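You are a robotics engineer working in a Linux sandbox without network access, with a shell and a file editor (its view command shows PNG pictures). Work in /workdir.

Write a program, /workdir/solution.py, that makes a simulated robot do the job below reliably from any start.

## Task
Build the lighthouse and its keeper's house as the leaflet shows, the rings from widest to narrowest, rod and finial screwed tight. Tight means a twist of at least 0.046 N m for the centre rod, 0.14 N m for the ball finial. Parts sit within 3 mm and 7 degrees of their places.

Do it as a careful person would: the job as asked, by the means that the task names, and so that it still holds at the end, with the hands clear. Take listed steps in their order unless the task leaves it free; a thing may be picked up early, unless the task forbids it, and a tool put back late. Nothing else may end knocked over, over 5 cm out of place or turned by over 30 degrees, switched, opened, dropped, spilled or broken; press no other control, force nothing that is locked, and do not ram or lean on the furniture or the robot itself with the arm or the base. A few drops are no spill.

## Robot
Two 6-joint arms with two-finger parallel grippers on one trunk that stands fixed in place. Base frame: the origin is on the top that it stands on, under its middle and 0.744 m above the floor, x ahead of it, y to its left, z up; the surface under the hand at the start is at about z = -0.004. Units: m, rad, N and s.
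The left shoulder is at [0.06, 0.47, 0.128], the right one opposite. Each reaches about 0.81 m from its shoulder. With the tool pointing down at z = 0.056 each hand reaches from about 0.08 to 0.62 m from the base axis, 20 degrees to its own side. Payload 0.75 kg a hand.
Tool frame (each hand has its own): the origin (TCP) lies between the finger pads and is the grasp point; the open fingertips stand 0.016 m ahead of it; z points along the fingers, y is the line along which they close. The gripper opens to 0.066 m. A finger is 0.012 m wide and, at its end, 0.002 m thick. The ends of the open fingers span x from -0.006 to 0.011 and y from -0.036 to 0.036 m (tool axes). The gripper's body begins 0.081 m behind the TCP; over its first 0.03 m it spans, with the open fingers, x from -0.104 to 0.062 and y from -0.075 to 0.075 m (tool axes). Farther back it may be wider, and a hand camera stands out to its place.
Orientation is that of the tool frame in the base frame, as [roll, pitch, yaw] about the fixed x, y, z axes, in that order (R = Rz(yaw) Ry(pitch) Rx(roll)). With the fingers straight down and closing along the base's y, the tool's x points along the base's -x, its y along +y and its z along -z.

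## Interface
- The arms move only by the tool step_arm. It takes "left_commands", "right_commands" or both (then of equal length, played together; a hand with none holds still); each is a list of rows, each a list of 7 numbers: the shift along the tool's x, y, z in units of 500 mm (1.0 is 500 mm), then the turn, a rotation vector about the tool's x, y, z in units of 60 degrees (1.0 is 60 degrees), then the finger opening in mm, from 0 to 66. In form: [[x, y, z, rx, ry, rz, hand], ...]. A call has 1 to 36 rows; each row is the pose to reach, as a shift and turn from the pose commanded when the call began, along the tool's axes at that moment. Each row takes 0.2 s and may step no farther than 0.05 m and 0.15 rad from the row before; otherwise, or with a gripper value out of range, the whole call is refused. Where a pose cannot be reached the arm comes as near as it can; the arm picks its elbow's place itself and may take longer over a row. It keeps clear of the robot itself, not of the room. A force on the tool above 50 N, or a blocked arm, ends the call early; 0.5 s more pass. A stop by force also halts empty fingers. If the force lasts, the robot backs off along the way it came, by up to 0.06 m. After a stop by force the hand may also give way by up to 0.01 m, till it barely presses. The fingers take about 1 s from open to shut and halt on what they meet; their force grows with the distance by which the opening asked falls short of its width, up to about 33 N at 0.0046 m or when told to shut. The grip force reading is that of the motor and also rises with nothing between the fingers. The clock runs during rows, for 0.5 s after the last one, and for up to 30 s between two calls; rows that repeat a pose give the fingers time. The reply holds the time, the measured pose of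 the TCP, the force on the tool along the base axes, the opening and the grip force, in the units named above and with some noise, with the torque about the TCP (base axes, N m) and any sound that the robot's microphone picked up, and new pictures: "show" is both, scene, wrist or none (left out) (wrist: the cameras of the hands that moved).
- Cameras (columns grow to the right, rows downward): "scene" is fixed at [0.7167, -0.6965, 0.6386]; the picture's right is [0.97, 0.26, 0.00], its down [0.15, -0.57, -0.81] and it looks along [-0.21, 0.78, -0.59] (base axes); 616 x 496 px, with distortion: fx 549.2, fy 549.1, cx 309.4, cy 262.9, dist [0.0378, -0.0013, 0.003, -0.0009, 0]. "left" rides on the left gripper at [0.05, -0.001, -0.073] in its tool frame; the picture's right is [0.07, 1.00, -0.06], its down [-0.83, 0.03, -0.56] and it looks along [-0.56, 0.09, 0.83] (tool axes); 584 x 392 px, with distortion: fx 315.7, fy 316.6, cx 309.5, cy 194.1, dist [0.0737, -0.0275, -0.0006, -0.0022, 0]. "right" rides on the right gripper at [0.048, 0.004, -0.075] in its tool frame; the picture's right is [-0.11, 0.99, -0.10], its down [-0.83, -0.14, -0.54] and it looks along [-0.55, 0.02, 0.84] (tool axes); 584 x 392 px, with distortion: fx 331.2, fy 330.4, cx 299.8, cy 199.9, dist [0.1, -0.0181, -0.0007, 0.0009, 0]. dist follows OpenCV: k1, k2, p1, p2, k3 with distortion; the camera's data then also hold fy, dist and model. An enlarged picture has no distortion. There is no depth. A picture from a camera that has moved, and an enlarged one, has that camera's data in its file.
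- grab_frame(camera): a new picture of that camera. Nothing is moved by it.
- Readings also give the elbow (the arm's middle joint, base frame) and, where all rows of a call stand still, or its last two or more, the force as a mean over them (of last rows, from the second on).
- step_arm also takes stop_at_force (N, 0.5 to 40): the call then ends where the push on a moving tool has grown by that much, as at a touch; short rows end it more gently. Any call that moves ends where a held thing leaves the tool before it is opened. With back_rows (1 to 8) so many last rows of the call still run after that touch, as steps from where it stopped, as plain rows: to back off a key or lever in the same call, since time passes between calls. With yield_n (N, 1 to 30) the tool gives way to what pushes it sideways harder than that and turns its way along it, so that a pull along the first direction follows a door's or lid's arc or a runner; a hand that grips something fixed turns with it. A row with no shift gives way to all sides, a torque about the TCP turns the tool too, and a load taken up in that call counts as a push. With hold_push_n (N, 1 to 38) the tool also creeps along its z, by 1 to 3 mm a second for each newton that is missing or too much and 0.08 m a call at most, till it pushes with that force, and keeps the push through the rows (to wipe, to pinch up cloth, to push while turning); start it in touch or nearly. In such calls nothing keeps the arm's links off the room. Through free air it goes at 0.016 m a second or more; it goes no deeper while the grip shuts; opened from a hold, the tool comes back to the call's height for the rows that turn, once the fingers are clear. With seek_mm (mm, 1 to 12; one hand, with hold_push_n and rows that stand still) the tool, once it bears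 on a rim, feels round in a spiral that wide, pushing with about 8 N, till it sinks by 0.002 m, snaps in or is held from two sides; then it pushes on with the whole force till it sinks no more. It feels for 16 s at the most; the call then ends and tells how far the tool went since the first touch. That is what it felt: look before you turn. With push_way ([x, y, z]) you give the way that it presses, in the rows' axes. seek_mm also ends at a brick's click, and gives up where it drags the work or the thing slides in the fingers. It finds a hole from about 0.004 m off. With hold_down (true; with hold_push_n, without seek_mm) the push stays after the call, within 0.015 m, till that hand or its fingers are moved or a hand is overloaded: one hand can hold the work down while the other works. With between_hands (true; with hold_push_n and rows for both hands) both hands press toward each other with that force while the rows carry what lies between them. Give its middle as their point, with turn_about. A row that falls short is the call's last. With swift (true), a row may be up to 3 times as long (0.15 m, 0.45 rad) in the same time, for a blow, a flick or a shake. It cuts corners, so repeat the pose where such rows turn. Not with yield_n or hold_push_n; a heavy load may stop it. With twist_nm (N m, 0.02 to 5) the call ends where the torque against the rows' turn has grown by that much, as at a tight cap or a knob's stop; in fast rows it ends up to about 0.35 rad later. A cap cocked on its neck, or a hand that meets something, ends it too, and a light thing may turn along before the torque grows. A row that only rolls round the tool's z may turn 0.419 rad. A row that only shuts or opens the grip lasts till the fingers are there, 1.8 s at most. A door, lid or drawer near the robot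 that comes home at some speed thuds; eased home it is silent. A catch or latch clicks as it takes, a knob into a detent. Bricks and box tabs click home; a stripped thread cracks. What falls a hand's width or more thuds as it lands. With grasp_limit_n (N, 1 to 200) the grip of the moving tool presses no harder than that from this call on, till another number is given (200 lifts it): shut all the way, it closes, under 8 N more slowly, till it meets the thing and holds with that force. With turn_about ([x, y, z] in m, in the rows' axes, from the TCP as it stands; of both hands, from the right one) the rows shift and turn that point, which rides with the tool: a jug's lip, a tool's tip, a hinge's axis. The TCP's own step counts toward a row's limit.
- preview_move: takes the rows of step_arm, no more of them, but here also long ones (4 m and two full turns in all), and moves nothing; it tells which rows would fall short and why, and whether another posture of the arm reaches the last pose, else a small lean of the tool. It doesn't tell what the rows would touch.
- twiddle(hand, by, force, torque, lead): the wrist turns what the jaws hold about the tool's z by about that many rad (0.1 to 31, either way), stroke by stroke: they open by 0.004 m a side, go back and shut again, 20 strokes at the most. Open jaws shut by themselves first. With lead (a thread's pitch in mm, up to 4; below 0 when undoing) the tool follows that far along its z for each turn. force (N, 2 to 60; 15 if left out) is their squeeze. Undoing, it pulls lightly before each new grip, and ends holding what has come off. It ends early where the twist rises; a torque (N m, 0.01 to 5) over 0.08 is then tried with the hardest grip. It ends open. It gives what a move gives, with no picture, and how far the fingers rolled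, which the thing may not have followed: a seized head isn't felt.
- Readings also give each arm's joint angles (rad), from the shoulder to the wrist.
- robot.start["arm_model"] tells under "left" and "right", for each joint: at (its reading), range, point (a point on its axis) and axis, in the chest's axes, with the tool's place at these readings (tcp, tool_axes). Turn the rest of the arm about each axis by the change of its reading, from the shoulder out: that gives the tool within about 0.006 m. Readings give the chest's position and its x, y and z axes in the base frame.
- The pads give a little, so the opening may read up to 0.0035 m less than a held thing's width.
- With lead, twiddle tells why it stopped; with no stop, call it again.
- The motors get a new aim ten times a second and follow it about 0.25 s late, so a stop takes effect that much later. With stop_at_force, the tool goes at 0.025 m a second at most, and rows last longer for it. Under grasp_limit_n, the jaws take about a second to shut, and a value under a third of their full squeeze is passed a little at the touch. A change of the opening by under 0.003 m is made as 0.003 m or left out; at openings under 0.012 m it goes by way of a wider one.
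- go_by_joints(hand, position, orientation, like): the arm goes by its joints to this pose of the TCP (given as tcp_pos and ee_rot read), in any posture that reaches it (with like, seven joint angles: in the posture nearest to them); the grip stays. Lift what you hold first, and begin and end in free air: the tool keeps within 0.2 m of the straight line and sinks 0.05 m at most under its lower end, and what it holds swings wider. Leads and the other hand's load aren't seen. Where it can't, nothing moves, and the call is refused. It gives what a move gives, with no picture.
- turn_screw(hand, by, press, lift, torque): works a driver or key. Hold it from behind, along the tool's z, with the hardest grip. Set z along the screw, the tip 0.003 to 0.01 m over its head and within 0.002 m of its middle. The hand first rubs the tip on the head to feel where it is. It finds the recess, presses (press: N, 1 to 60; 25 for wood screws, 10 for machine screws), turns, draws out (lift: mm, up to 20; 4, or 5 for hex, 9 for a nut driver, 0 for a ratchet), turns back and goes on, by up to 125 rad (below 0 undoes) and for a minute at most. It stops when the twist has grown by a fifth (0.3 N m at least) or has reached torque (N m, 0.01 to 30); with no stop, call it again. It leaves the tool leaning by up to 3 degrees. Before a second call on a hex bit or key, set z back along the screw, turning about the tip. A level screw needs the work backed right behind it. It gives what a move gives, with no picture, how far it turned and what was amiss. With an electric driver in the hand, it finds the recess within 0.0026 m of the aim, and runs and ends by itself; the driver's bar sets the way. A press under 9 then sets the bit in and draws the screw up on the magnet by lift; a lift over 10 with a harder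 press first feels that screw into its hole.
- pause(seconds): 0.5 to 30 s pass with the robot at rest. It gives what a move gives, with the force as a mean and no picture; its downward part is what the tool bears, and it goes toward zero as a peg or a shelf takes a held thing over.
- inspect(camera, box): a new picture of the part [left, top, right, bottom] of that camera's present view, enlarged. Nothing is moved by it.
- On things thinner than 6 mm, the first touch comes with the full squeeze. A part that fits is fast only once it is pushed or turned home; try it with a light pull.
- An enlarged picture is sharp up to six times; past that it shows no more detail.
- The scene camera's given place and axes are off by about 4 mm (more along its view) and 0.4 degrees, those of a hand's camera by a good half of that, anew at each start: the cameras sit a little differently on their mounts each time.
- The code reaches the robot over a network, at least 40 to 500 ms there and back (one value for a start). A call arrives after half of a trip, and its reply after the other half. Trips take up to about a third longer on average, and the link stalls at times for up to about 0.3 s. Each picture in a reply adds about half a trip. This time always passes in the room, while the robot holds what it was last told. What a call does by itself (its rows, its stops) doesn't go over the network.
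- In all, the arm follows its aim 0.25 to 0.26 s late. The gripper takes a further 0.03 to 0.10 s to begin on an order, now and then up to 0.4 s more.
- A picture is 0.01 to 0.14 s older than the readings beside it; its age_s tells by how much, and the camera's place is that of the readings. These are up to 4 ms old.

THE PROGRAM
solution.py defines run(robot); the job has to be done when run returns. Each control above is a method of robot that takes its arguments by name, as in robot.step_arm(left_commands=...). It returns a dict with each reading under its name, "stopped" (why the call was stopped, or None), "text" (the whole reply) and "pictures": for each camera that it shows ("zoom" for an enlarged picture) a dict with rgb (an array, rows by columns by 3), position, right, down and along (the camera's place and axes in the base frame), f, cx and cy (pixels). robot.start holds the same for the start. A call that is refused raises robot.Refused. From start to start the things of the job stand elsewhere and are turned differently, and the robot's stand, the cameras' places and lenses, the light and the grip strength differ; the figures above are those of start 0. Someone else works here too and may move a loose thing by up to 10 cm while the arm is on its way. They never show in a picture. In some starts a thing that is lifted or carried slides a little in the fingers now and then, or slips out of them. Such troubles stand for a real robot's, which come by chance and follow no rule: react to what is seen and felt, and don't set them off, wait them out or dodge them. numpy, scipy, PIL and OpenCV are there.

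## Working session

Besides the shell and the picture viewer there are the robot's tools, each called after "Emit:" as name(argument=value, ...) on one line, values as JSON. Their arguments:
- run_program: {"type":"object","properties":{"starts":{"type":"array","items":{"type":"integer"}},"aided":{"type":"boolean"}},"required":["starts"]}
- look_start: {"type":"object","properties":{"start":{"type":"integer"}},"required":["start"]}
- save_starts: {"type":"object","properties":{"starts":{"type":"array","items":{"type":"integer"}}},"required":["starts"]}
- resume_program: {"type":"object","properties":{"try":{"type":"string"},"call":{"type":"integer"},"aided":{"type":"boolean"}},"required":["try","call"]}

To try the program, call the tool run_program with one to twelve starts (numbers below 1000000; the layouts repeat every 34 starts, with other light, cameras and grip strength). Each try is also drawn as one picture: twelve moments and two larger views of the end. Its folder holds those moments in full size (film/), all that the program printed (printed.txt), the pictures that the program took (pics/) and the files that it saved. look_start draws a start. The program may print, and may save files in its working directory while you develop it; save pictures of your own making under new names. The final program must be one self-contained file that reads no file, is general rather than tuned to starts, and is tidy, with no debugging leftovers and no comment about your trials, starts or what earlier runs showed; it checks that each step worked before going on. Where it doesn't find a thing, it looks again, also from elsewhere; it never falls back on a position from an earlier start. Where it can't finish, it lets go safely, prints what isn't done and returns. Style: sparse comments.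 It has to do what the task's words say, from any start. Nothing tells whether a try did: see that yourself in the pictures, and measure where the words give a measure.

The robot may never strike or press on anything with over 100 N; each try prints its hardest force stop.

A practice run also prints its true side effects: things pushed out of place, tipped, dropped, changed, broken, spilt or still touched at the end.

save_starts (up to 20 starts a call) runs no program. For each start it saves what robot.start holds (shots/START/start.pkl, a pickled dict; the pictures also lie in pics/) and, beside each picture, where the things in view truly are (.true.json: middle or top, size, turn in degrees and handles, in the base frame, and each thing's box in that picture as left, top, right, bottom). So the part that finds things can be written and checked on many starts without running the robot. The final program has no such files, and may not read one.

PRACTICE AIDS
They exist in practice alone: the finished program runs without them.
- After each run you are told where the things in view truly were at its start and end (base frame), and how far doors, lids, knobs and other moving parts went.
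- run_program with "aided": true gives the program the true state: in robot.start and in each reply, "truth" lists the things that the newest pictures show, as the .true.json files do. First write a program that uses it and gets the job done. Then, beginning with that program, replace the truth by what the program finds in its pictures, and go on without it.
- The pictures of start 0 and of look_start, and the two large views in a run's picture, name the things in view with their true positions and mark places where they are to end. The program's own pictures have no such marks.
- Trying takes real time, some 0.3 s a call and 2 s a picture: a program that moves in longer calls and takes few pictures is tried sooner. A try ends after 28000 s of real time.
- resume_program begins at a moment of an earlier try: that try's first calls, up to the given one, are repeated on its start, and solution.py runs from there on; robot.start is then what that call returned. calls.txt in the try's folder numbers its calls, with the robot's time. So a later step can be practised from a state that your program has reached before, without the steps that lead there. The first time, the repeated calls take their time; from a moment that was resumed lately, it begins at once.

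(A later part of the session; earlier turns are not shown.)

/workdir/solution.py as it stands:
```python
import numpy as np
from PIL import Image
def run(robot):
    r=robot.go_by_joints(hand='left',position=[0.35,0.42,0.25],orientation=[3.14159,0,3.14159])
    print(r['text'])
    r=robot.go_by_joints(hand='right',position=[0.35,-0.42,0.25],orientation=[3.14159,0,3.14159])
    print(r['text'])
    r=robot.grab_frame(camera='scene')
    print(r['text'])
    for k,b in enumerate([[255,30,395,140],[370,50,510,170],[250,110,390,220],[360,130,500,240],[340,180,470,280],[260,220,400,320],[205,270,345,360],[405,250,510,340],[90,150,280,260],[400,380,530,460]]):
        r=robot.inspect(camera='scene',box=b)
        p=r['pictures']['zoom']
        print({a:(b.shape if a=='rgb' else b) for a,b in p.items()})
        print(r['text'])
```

Emit:
run_program(starts=[2], aided=true)

```text
start 2: the program ran to its end; ended at 8 s after 13 calls; force stops 0; side effects: none; picture: runs/003_start2/film.png
truly, at the start (base frame, m): rock base middle [0.398, -0.092, 0.019], turned 76.0 degrees; tower ring middle [0.342, -0.358, 0.016], turned 115.0 degrees; tower ring middle [0.356, -0.265, 0.016], turned 25.0 degrees; tower ring middle [0.503, -0.485, 0.016], turned 12.0 degrees; tower ring middle [0.613, 0.021, 0.016], turned 165.0 degrees; tower ring middle [0.586, -0.125, 0.016], turned 164.0 degrees; tower ring middle [0.405, -0.297, 0.016], turned -141.0 degrees; tower ring middle [0.562, -0.292, 0.016], turned 79.0 degrees; gallery middle [0.359, 0.05, 0.013], turned -52.0 degrees; beacon lens middle [0.545, 0.247, 0.014], turned -121.0 degrees; lamp glazing middle [0.387, 0.166, 0.019], turned -55.0 degrees; tower roof middle [0.257, -0.523, 0.007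], turned -101.0 degrees; keeper house middle [0.301, 0.135, 0.018], turned -175.0 degrees; house roof middle [0.258, -0.383, 0.016], turned 164.0 degrees; chimney middle [0.506, -0.044, 0.014], turned 122.0 degrees; toy spruce middle [0.39, -0.537, 0.027], turned 152.0 degrees
truly, at the end (base frame, m): rock base middle [0.398, -0.092, 0.019], turned 76.0 degrees; tower ring middle [0.342, -0.358, 0.016], turned 115.0 degrees; tower ring middle [0.356, -0.265, 0.016], turned 25.0 degrees; tower ring middle [0.503, -0.485, 0.016], turned 12.0 degrees; tower ring middle [0.613, 0.021, 0.016], turned 165.0 degrees; tower ring middle [0.586, -0.125, 0.016], turned 164.0 degrees; tower ring middle [0.405, -0.297, 0.016], turned -141.0 degrees; tower ring middle [0.562, -0.292, 0.016], turned 79.0 degrees; gallery middle [0.359, 0.05, 0.013], turned -52.0 degrees; beacon lens middle [0.545, 0.247, 0.014], turned -121.0 degrees; lamp glazing middle [0.387, 0.166, 0.019], turned -55.0 degrees; tower roof middle [0.257, -0.523, 0.007], turned -101.0 degrees; keeper house middle [0.301, 0.135, 0.018], turned -175.0 degrees; house roof middle [0.258, -0.383, 0.016], turned 164.0 degrees; chimney middle [0.506, -0.044, 0.014], turned 122.0 degrees; toy spruce middle [0.39, -0.537, 0.027], turned 152.0 degrees
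09, 'rgb': (500, 616, 3)}
4.13 times; it has an f, cx and cy of its own
{'position': array([1.1903, 0.2935, 0.7327]), 'right': array([-0.4849,  0.8745,  0.    ]), 'down': array([ 0.5392,  0.299 , -0.7873]), 'along': array([-0.6886, -0.3818, -0.6165]), 'f': 3027.6, 'cx': 210.0, 'cy': 651.3, 'age_s': 0.117, 'rgb': (500, 616, 3)}
4.39 times; it has an f, cx and cy of its own
{'position': array([1.1903, 0.2935, 0.7327]), 'right': array([-0.4849,  0.8745,  0.    ]), 'down': array([ 0.5392,  0.299 , -0.7873]), 'along': array([-0.6886, -0.3818, -0.6165]), 'f': 3022.2, 'cx': -272.9, 'cy': 562.9, 'age_s': 0.116, 'rgb': (500, 616, 3)}
4.39 times; it has an f, cx and cy of its own
{'position': array([1.1903, 0.2935, 0.7327]), 'right': array([-0.4849,  0.8745,  0.    ]), 'down': array([ 0.5392,  0.299 , -0.7873]), 'along': array([-0.6886, -0.3818, -0.6165]), 'f': 3258.9, 'cx': -199.7, 'cy': 373.5, 'age_s': 0.124, 'rgb': (500, 616, 3)}
4.73 times; it has an f, cx and cy of its own
{'position': array([1.1903, 0.2935, 0.7327]), 'right': array([-0.4849,  0.8745,  0.    ]), 'down': array([ 0.5392,  0.299 , -0.7873]), 'along': array([-0.6886, -0.3818, -0.6165]), 'f': 3031.2, 'cx': 166.1, 'cy': 188.2, 'age_s': 0.123, 'rgb': (500, 616, 3)}
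4.40 times; it has an f, cx and cy of its own
{'position': array([1.1903, 0.2935, 0.7327]), 'right': array([-0.4849,  0.8745,  0.    ]), 'down': array([ 0.5392,  0.299 , -0.7873]), 'along': array([-0.6886, -0.3818, -0.6165]), 'f': 3031.2, 'cx': 408.1, 'cy': -10.4, 'age_s': 0.121, 'rgb': (500, 616, 3)}
4.40 times; it has an f, cx and cy of its own
{'position': array([1.1903, 0.2935, 0.7327]), 'right': array([-0.4849,  0.8745,  0.    ]), 'down': array([ 0.5392,  0.299 , -0.7873]), 'along': array([-0.6886, -0.3818, -0.6165]), 'f': 3819.8, 'cx': -578.4, 'cy': 33.3, 'age_s': 0.106, 'rgb': (500, 616, 3)}
5.54 times; it has an f, cx and cy of its own
{'position': array([1.1903, 0.2935, 0.7327]), 'right': array([-0.4849,  0.8745,  0.    ]), 'down': array([ 0.5392,  0.299 , -0.7873]), 'along': array([-0.6886, -0.3818, -0.6165]), 'f': 2229.9, 'cx': 673.5, 'cy': 415.9, 'age_s': 0.115, 'rgb': (500, 616, 3)}
3.24 times; it has an f, cx and cy of its own
{'position': array([1.1903, 0.2935, 0.7327]), 'right': array([-0.4849,  0.8745,  0.    ]), 'down': array([ 0.5392,  0.299 , -0.7873]), 'along': array([-0.6886, -0.3818, -0.6165]), 'f': 3258.9, 'cx': -483.7, 'cy': -527.5, 'age_s': 0.123, 'rgb': (500, 616, 3)}
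4.73 times; it has an f, cx and cy of its own
```

```bash
cd /workdir; ls -R runs/003_start2 | head -60; head -50 runs/003_start2/printed.txt; cat runs/003_start2/calls.txt | cut -c1-200
```

```text
runs/003_start2:
calls.txt
film
film.png
pics
printed.txt
solution.py

runs/003_start2/film:
00_0s.png
01_0s.png
02_0s.png
03_4s.png
04_4s.png
05_4s.png
06_4s.png
07_4s.png
08_4s.png
09_8s.png
10_8s.png
11_8s.png

runs/003_start2/pics:
000_left.json
000_left.png
000_right.json
000_right.png
000_scene.json
000_scene.png
003_scene.json
003_scene.png
004_zoom.json
004_zoom.png
005_zoom.json
005_zoom.png
006_zoom.json
006_zoom.png
007_zoom.json
007_zoom.png
008_zoom.json
008_zoom.png
009_zoom.json
009_zoom.png
010_zoom.json
010_zoom.png
011_zoom.json
011_zoom.png
012_zoom.json
012_zoom.png
013_zoom.json
013_zoom.png
clock: 1.7
left_tcp_pos: [0.3534, 0.4182, 0.2419]
left_ee_rot: [3.138, -0.028, 3.14]
left_contact_force: [12.9, -2.5, 6.8]
left_ft_torque: [0.14, 0.36, 0.06]
left_width: 0.066
left_finger_force: 0.0
left_joint angles: [0.175, -0.183, 0.0, 1.728, 0.002, 1.627, 0.171]
left_elbow: [0.064, 0.4693, 0.4342]
right_tcp_pos: [0.3147, -0.1611, 0.2459]
right_ee_rot: [-3.133, -0.012, -3.14]
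right_contact_force: [-2.5, -3.0, -1.1]
right_ft_torque: [-0.08, -0.05, -0.03]
right_width: 0.066
right_finger_force: 0.1
right_joint angles: [0.88, 0.154, 0.0, 1.316, 0.005, 1.686, 0.876]
right_elbow: [0.127, -0.3889, 0.4149]
chest position: [0.0, -0.0001, 0.128]
chest axes: [[1.0, 0.0001, 0.0], [-0.0001, 1.0, 0.0], [0.0, 0.0, 1.0]]
clock: 3.5
left_tcp_pos: [0.3529, 0.419, 0.2413]
left_ee_rot: [3.138, -0.029, 3.14]
left_contact_force: [12.9, -3.4, 7.2]
left_ft_torque: [0.14, 0.36, 0.03]
left_width: 0.066
left_finger_force: 0.0
left_joint angles: [0.171, -0.185, 0.0, 1.731, 0.002, 1.625, 0.169]
left_elbow: [0.063, 0.4689, 0.4339]
right_tcp_pos: [0.3529, -0.4176, 0.2423]
right_ee_rot: [-3.138, -0.031, 3.14]
right_contact_force: [12.0, 2.3, 6.5]
right_ft_torque: [0.01, 0.36, -0.03]
right_width: 0.066
right_finger_force: 0.2
right_joint angles: [0.176, -0.183, 0.0, 1.726, 0.002, 1.63, 0.176]
right_elbow: [0.0641, -0.4689, 0.4341]
chest position: [0.0, -0.0001, 0.128]
chest axes: [[1.0, -0.0001, 0.0], [0.0001, 1.0, 0.0], [0.0, 0.0, 1.0]]
taken
{'position': array([1.1903, 0.2935, 0.7327]), 'right': array([-0.4849,  0.8745,  0.    ]), 'down': array([ 0.5392,  0.299 , -0.7873]), 'along': array([-0.6886, -0.3818, -0.6165]), 'f': 3024.0, 'cx': 188.2, 'cy': 1004.1, 'age_s': 0.101, 'rgb': (500, 616, 3)}
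4.39 times; it has an f, cx and cy of its own
{'position': array([1.1903, 0.2935, 0.7327]), 'right': array([-0.4849,  0.8745,  0.    ]), 'down': array([ 0.5392,  0.299 , -0.7873]), 'along': array([-0.6886, -0.3818, -0.6165]), 'f': 2849.0, 'cx': -281.5, 'cy': 856.8, 'age_s': 0.109, 'rgb': (500, 616, 3)}
4.13 times; it has an f, cx and cy of its own
{'position': array([1.1903, 0.2935, 0.7327]), 'right': array([-0.4849,  0.8745,  0.    ]), 'down': array([ 0.5392,  0.299 , -0.7873]), 'along': array([-0.6886, -0.3818, -0.6165]), 'f': 3027.6, 'cx': 210.0, 'cy': 651.3, 'age_s': 0.117, 'rgb': (500, 616, 3)}
4.39 times; it has an f, cx and cy of its own
{'position': array([1.1903, 0.2935, 0.7327]), 'right': array([-0.4849,  0.8745,  0.    ]), 'down': array([ 0.5392,  0.299 , -0.7873]), 'along': array([-0.6886, -0.3818, -0.6165]), 'f': 3022.2, 'cx': -272.9, 'cy': 562.9, 'age_s': 0.116, 'rgb': (500, 616, 3)}
4.39 times; it has an f, cx and cy of its own
{'position': array([1.1903, 0.2935, 0.7327]), 'right': array([-0.4849,  0.8745,  0.    ]), 'down': array([ 0.5392,  0.299 , -0.7873]), 'along': array([-0.6886, -0.3818, -0.6165]), 'f': 3258.9, 'cx': -199.7, 'cy': 373.5, 'age_s': 0.124, 'rgb': (500, 616, 3)}
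4.73 times; it has an f, cx and cy of its own
{'position': array([1.1903, 0.2935, 0.7327]), 'right': array([-0.4849,  0.8745,  0.    ]), 'down': array([ 0.5392,  0.299 , -0.7873]), 'along': array([-0.6886, -0.3818, -0.6165]), 'f': 3031.2, 'cx': 166.1, 'cy': 188.2, 'age_s': 0.123, 'rgb': (500, 616, 3)}
1 1.7 s go_by_joints
2 3.5 s go_by_joints
3 3.8 s grab_frame
4 4.2 s inspect
5 4.7 s inspect
6 5.1 s inspect
7 5.5 s inspect
8 6.0 s inspect
9 6.4 s inspect
10 6.8 s inspect
11 7.3 s inspect
12 7.7 s inspect
13 8.2 s inspect
```

View /workdir/runs/003_start2/film.png

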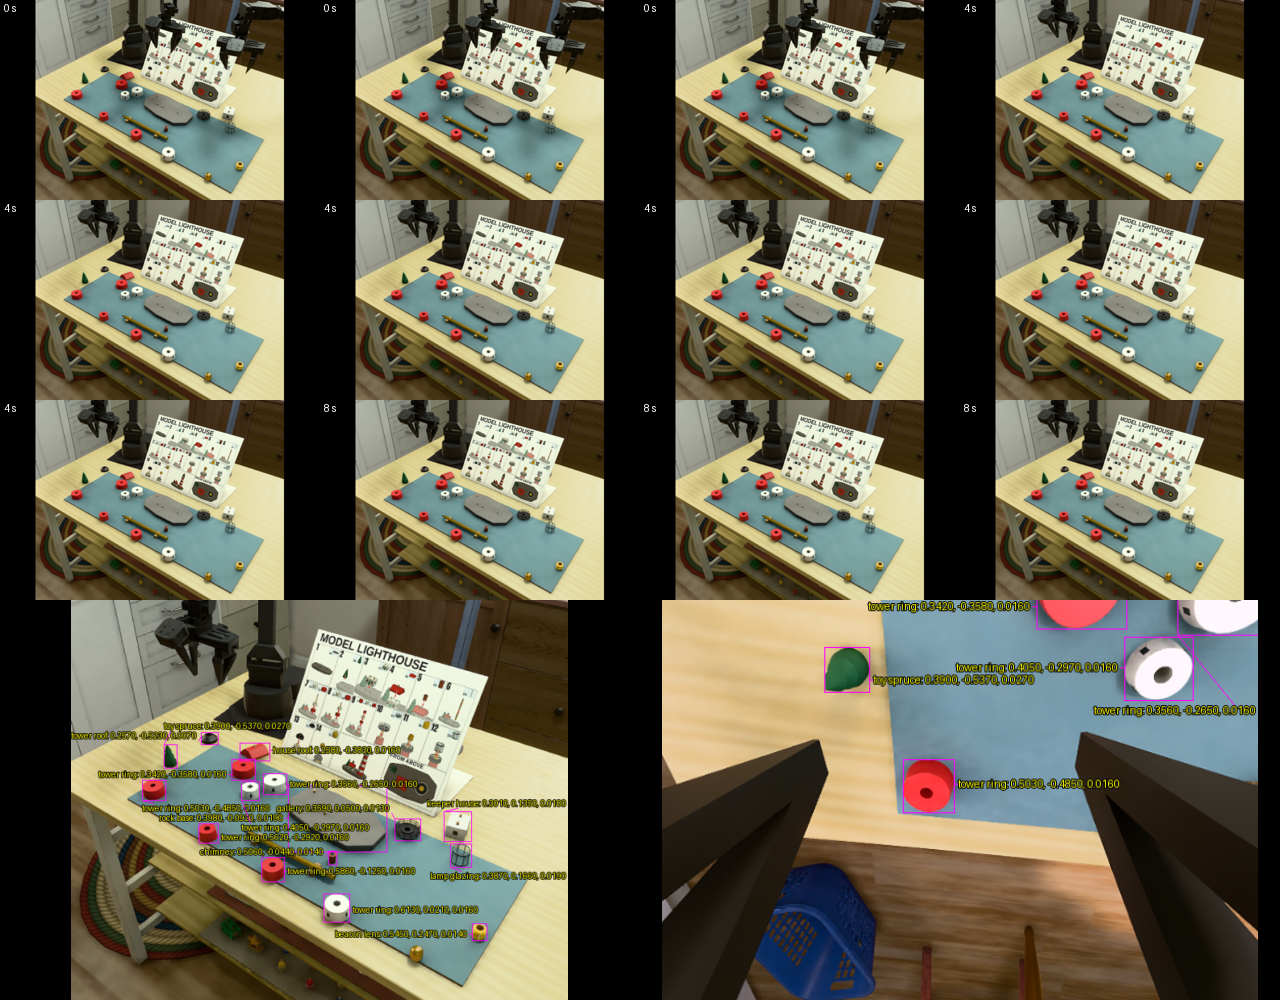

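```bash
cd /workdir; cat > mont.py <<'EOF'
import sys
from PIL import Image, ImageDraw
def mont(files,out,cols=3,scale=1.0):
    ims=[Image.open(f).convert('RGB') for f in files]
    if scale!=1: ims=[i.resize((int(i.width*scale),int(i.height*scale)),Image.LANCZOS) for i in ims]
    w=max(i.width for i in ims);h=max(i.height for i in ims)
    rows=(len(ims)+cols-1)//cols
    W=Image.new('RGB',(w*cols,h*rows))
    for k,i in enumerate(ims):
        W.paste(i,((k%cols)*w,(k//cols)*h))
        ImageDraw.Draw(W).text(((k%cols)*w+2,(k//cols)*h+2),files[k].split('/')[-1][:-4],fill=(255,0,255))
    W.save(out)
if __name__=='__main__':
    mont(sys.argv[4:],sys.argv[1],int(sys.argv[2]),float(sys.argv[3]))
EOF
python3 mont.py v/a.png 2 1.5 runs/003_start2/pics/00[4567]_zoom.png; python3 mont.py v/b.png 3 1 runs/003_start2/pics/00[89]_zoom.png runs/003_start2/pics/01*_zoom.png
```

```text
(no output)
```

View /workdir/v/a.png

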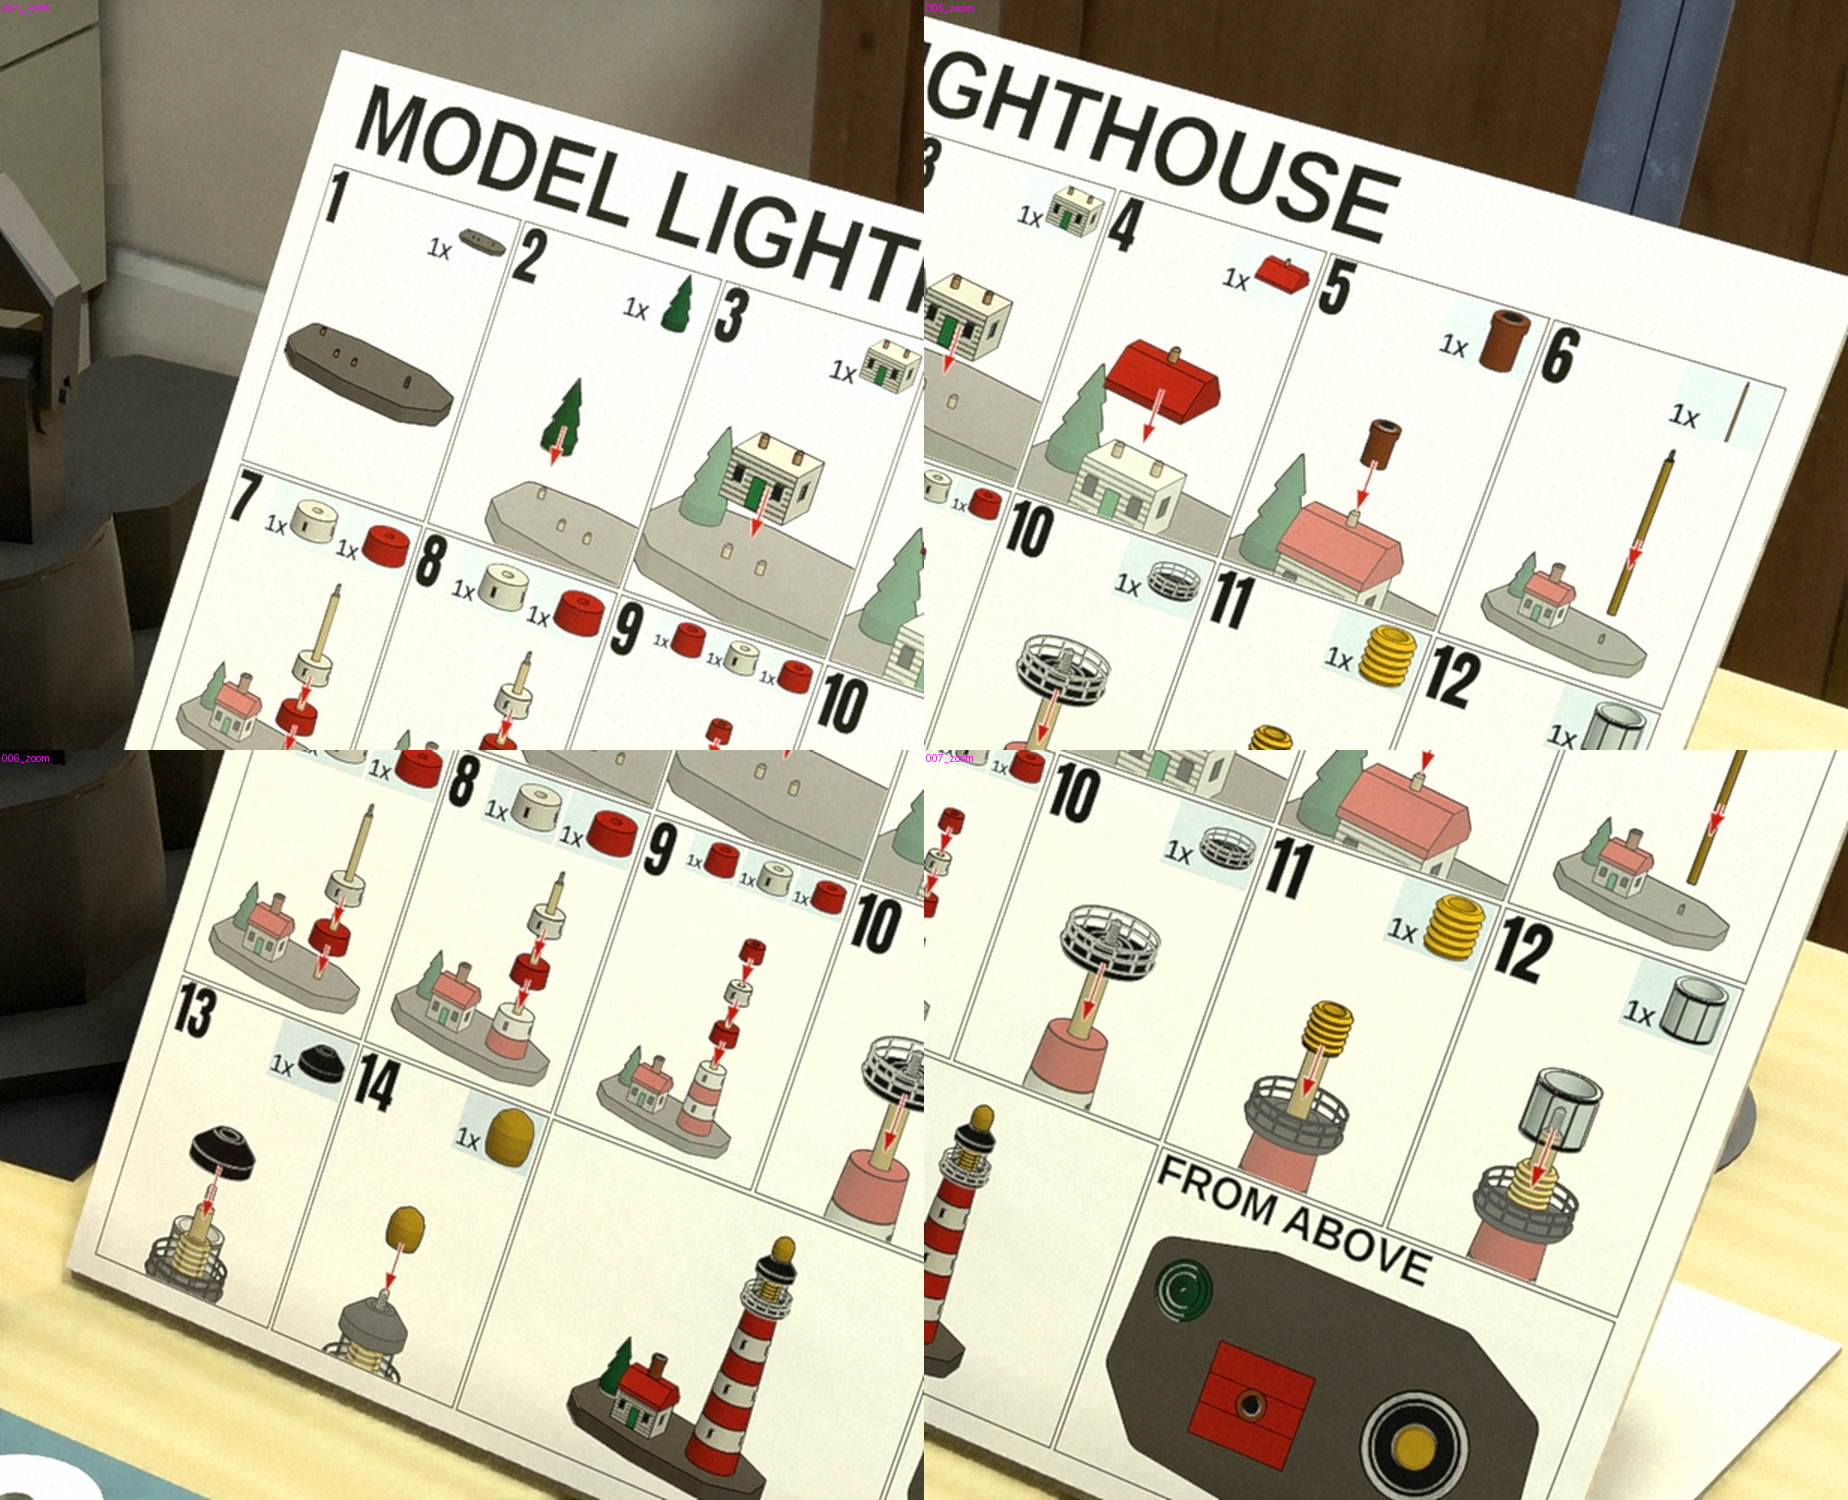

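View /workdir/v/b.png

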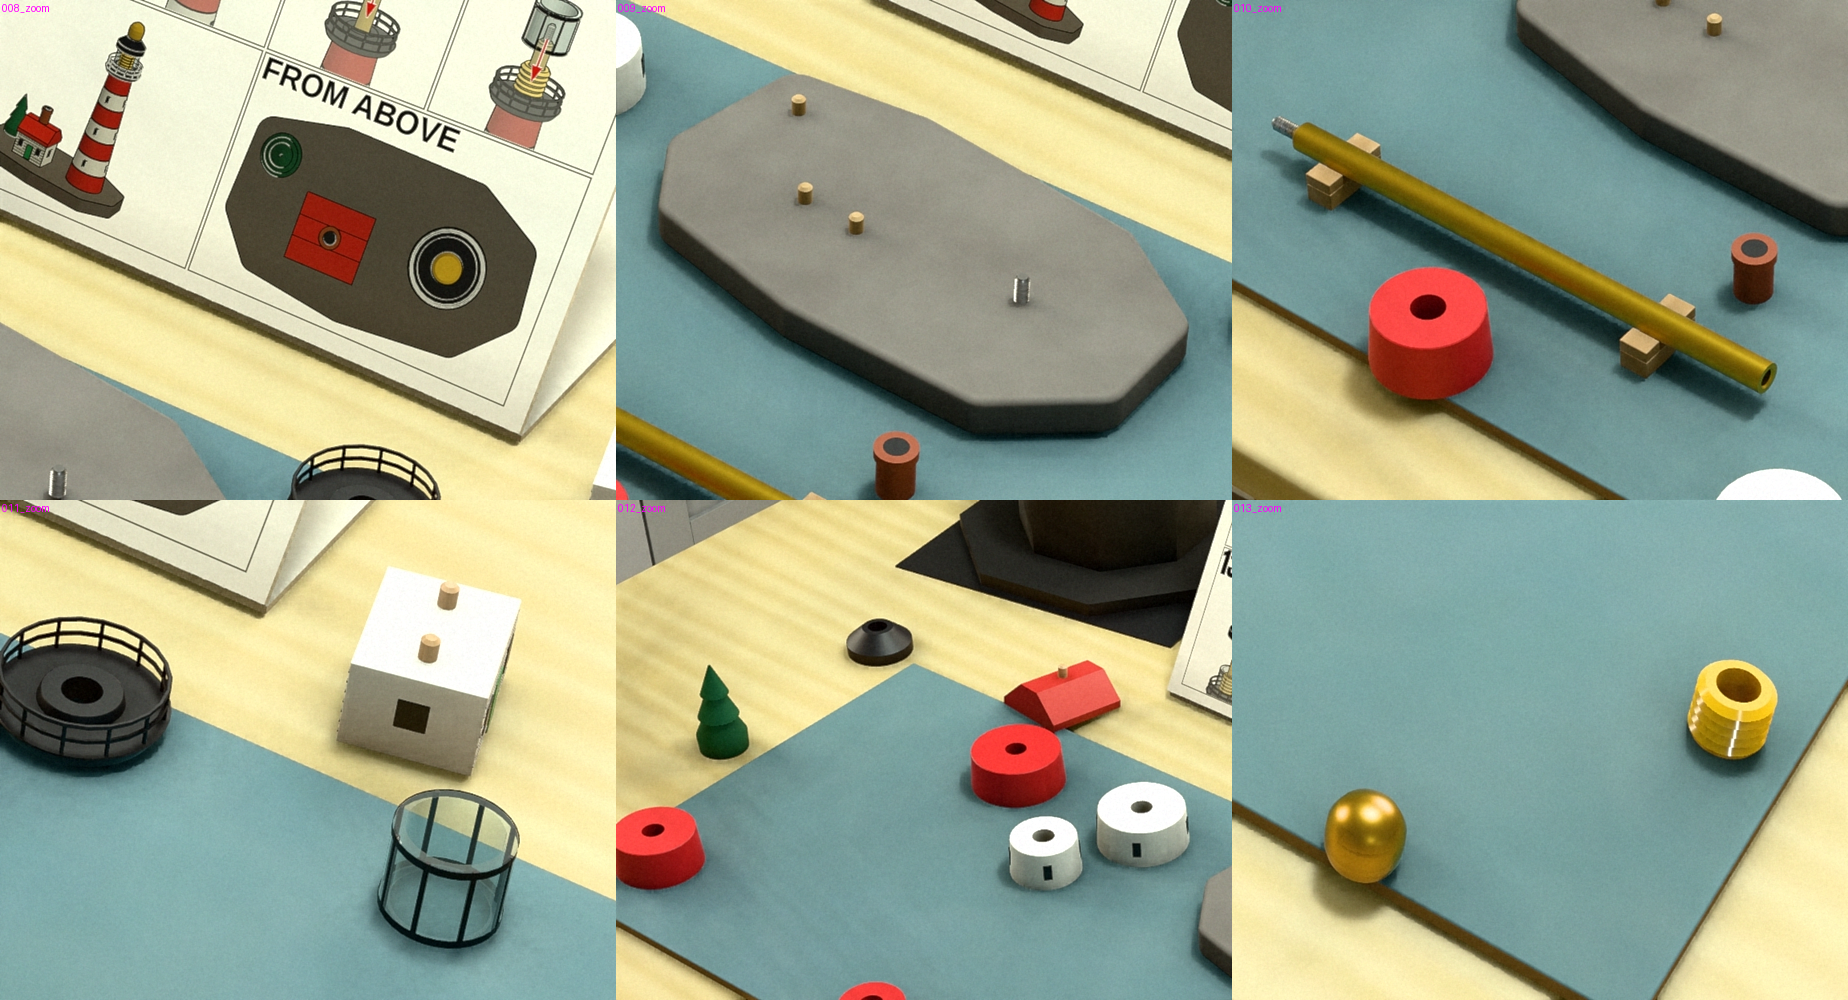

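```bash
cd /workdir; mkdir -p exp; cat > exp/base0.py <<'EOF'
import numpy as np, pickle, time
from scipy.spatial.transform import Rotation as Rot
LOG=[]
def T_of(p,R):
    T=np.eye(4);T[:3,:3]=R;T[:3,3]=p;return T
DOWN=np.diag([-1.,1,-1])
class A:
    def __init__(s,robot,h): s.r=robot;s.h=h;s.cmd=None;s.w=66
    def log(s,r,tag):
        LOG.append(dict(tag=tag,h=s.h,cmd=s.cmd.copy(),r={k:v for k,v in r.items() if k not in('pictures',)}))
    def jump(s,T):
        r=s.r.go_by_joints(hand=s.h,position=list(T[:3,3]),orientation=list(Rot.from_matrix(T[:3,:3]).as_euler('xyz')))
        s.cmd=T.copy();s.log(r,'jump');return r
    def go(s,T,n=None,hold=0,tag='go',**kw):
        D=np.linalg.inv(s.cmd)@T
        v=Rot.from_matrix(D[:3,:3]).as_rotvec();t=D[:3,3]
        n=n or int(max(1,np.ceil(np.linalg.norm(t)/0.03),np.ceil(np.linalg.norm(v)/0.12)))
        rows=[[*(t*(k/n)/0.5),*(v*(k/n)/np.radians(60)),s.w] for k in list(range(1,n+1))+[n]*hold]
        rows=[[float(x) for x in q] for q in rows]
        r=s.r.step_arm(**{s.h+'_commands':rows},**kw)
        s.cmd=T.copy();s.log(r,tag);return r
def shift(T,d):
    T=T.copy();T[:3,3]+=d;return T
EOF
cat exp/base0.py > solution.py; cat >> solution.py <<'EOF'
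def run(robot):
    t0=time.time()
    L=A(robot,'left')
    P=T_of([0.42,0.2,0.15],DOWN)
    r=L.jump(P)
    for k in range(4):
        r=robot.pause(seconds=1);L.log(r,'pause')
    print(r['text'])
    for ax in range(3):
        for d in list(range(2,17,2))+list(range(14,-17,-2))+list(range(-14,1,2)):
            r=L.go(shift(P,np.eye(3)[ax]*d/1000),tag=f'ax{ax}')
    print(r['text'])
    print(robot.preview_move(left_commands=[[0,0,-0.5,0,0,0,66],[0,0,-0.8,0,0,0,66]]))
    rng=np.random.default_rng(0)
    for k in range(40):
        R=Rot.from_euler('z',rng.uniform(-1,0.3)).as_matrix()@Rot.from_euler('y',-rng.uniform(0,1.3)).as_matrix()@DOWN
        T=T_of([rng.uniform(0.42,0.55),rng.uniform(0.15,0.4),rng.uniform(0.12,0.25)],R)
        L.go(T,tag='rand')
        r=robot.pause(seconds=1);L.log(r,'pause')
    print(time.time()-t0)
    pickle.dump(LOG,open('log.pkl','wb'))
EOF
```

```text
(no output)
```

Emit:
run_program(starts=[2])

```text
start 2: the program ran to its end; ended at 265 s after 182 calls; force stops 0; side effects: none; picture: runs/004_start2/film.png
truly, at the start (base frame, m): rock base middle [0.398, -0.092, 0.019], turned 76.0 degrees; tower ring middle [0.342, -0.358, 0.016], turned 115.0 degrees; tower ring middle [0.356, -0.265, 0.016], turned 25.0 degrees; tower ring middle [0.503, -0.485, 0.016], turned 12.0 degrees; tower ring middle [0.613, 0.021, 0.016], turned 165.0 degrees; tower ring middle [0.586, -0.125, 0.016], turned 164.0 degrees; tower ring middle [0.405, -0.297, 0.016], turned -141.0 degrees; tower ring middle [0.562, -0.292, 0.016], turned 79.0 degrees; gallery middle [0.359, 0.05, 0.013], turned -52.0 degrees; beacon lens middle [0.545, 0.247, 0.014], turned -121.0 degrees; lamp glazing middle [0.387, 0.166,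 0.019], turned -55.0 degrees; tower roof middle [0.257, -0.523, 0.007], turned -101.0 degrees; keeper house middle [0.301, 0.135, 0.018], turned -175.0 degrees; house roof middle [0.258, -0.383, 0.016], turned 164.0 degrees; chimney middle [0.506, -0.044, 0.014], turned 122.0 degrees; toy spruce middle [0.39, -0.537, 0.027], turned 152.0 degrees
truly, at the end (base frame, m): rock base middle [0.398, -0.092, 0.019], turned 76.0 degrees; tower ring middle [0.342, -0.358, 0.016], turned 115.0 degrees; tower ring middle [0.356, -0.265, 0.016], turned 25.0 degrees; tower ring middle [0.503, -0.485, 0.016], turned 12.0 degrees; tower ring middle [0.613, 0.021, 0.016], turned 165.0 degrees; tower ring middle [0.586, -0.125, 0.016], turned 164.0 degrees; tower ring middle [0.405, -0.297, 0.016], turned -141.0 degrees; tower ring middle [0.562, -0.292, 0.016], turned 79.0 degrees; gallery middle [0.359, 0.05, 0.013], turned -52.0 degrees; beacon lens middle [0.545, 0.247, 0.014], turned -121.0 degrees; lamp glazing middle [0.387, 0.166, 0.019], turned -55.0 degrees; tower roof middle [0.257, -0.523, 0.007], turned -101.0 degrees; keeper house middle [0.301, 0.135, 0.018], turned -175.0 degrees; house roof middle [0.258, -0.383, 0.016], turned 164.0 degrees; chimney middle [0.506, -0.044, 0.014], turned 122.0 degrees; toy spruce middle [0.39, -0.537, 0.027], turned 152.0 degrees
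clock: 8.4
left_tcp_pos: [0.4187, 0.1992, 0.1492]
left_ee_rot: [-3.142, -0.005, -3.14]
left_contact_force: [2.4, -2.7, 7.8]
left_mean force: [1.19, -2.06, 6.27]
left_ft_torque: [0.3, 0.28, 0.05]
left_width: 0.066
left_finger_force: 0.1
left_joint angles: [0.646, 0.33, 0.0, 1.386, 0.003, 1.431, 0.646]
left_elbow: [0.1831, 0.3781, 0.392]
right_tcp_pos: [0.3148, -0.1611, 0.2459]
right_ee_rot: [-3.133, -0.012, -3.14]
right_contact_force: [-2.6, -3.1, -2.5]
right_mean force: [-2.98, -2.86, -2.23]
right_ft_torque: [-0.08, -0.08, 0.01]
right_width: 0.066
right_finger_force: 0.0
right_joint angles: [0.88, 0.154, 0.0, 1.316, 0.003, 1.686, 0.876]
right_elbow: [0.127, -0.3889, 0.4149]
chest position: [0.0, -0.0001, 0.128]
chest axes: [[1.0, 0.0, 0.0], [0.0, 1.0, 0.0], [0.0, 0.0, 1.0]]
clock: 104.9
left_tcp_pos: [0.4175, 0.2004, 0.1293]
left_ee_rot: [3.116, -0.036, -3.14]
left_contact_force: [-2.1, 1.6, -8.1]
left_ft_torque: [-0.26, -0.29, 0.03]
left_width: 0.066
left_finger_force: 0.0
left_joint angles: [0.646, 0.365, 0.0, 1.403, 0.002, 1.419, 0.646]
left_elbow: [0.19, 0.3721, 0.387]
right_tcp_pos: [0.3148, -0.1611, 0.2459]
right_ee_rot: [-3.133, -0.012, -3.14]
right_contact_force: [-3.6, -2.3, -2.0]
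right_ft_torque: [-0.06, -0.07, -0.03]
right_width: 0.066
right_finger_force: 0.0
right_joint angles: [0.88, 0.154, 0.0, 1.316, 0.005, 1.686, 0.876]
right_elbow: [0.127, -0.3889, 0.4149]
left joints allow a turn about the tool's z of: [3.665, -2.269]
chest position: [0.0, -0.0001, 0.128]
chest axes: [[1.0, 0.0, 0.0], [0.0, 1.0, 0.0], [0.0, 0.0, 1.0]]
{'stopped': None, 'text': 'left hand would fall short: row 1, 2 (row 1: joint 5 at its end (1 is at the shoulder); short by 0.07 m and 0.0 rad; no clear posture reaches the last pose from here)', 'left hand would fall short': 'row 1, 2 (row 1: joint 5 at its end (1 is at the shoulder); short by 0.07 m and 0.0 rad; no clear posture reaches the last pose from here)', 'pictures': {}}
162.89710235595703
```

```bash
cd /workdir; ls runs runs/*
```

```text
runs:
003_start2
004_start2

runs/003_start2:
calls.txt
film
film.png
pics
printed.txt
solution.py

runs/004_start2:
calls.txt
film
film.png
log.pkl
pics
printed.txt
solution.py
```

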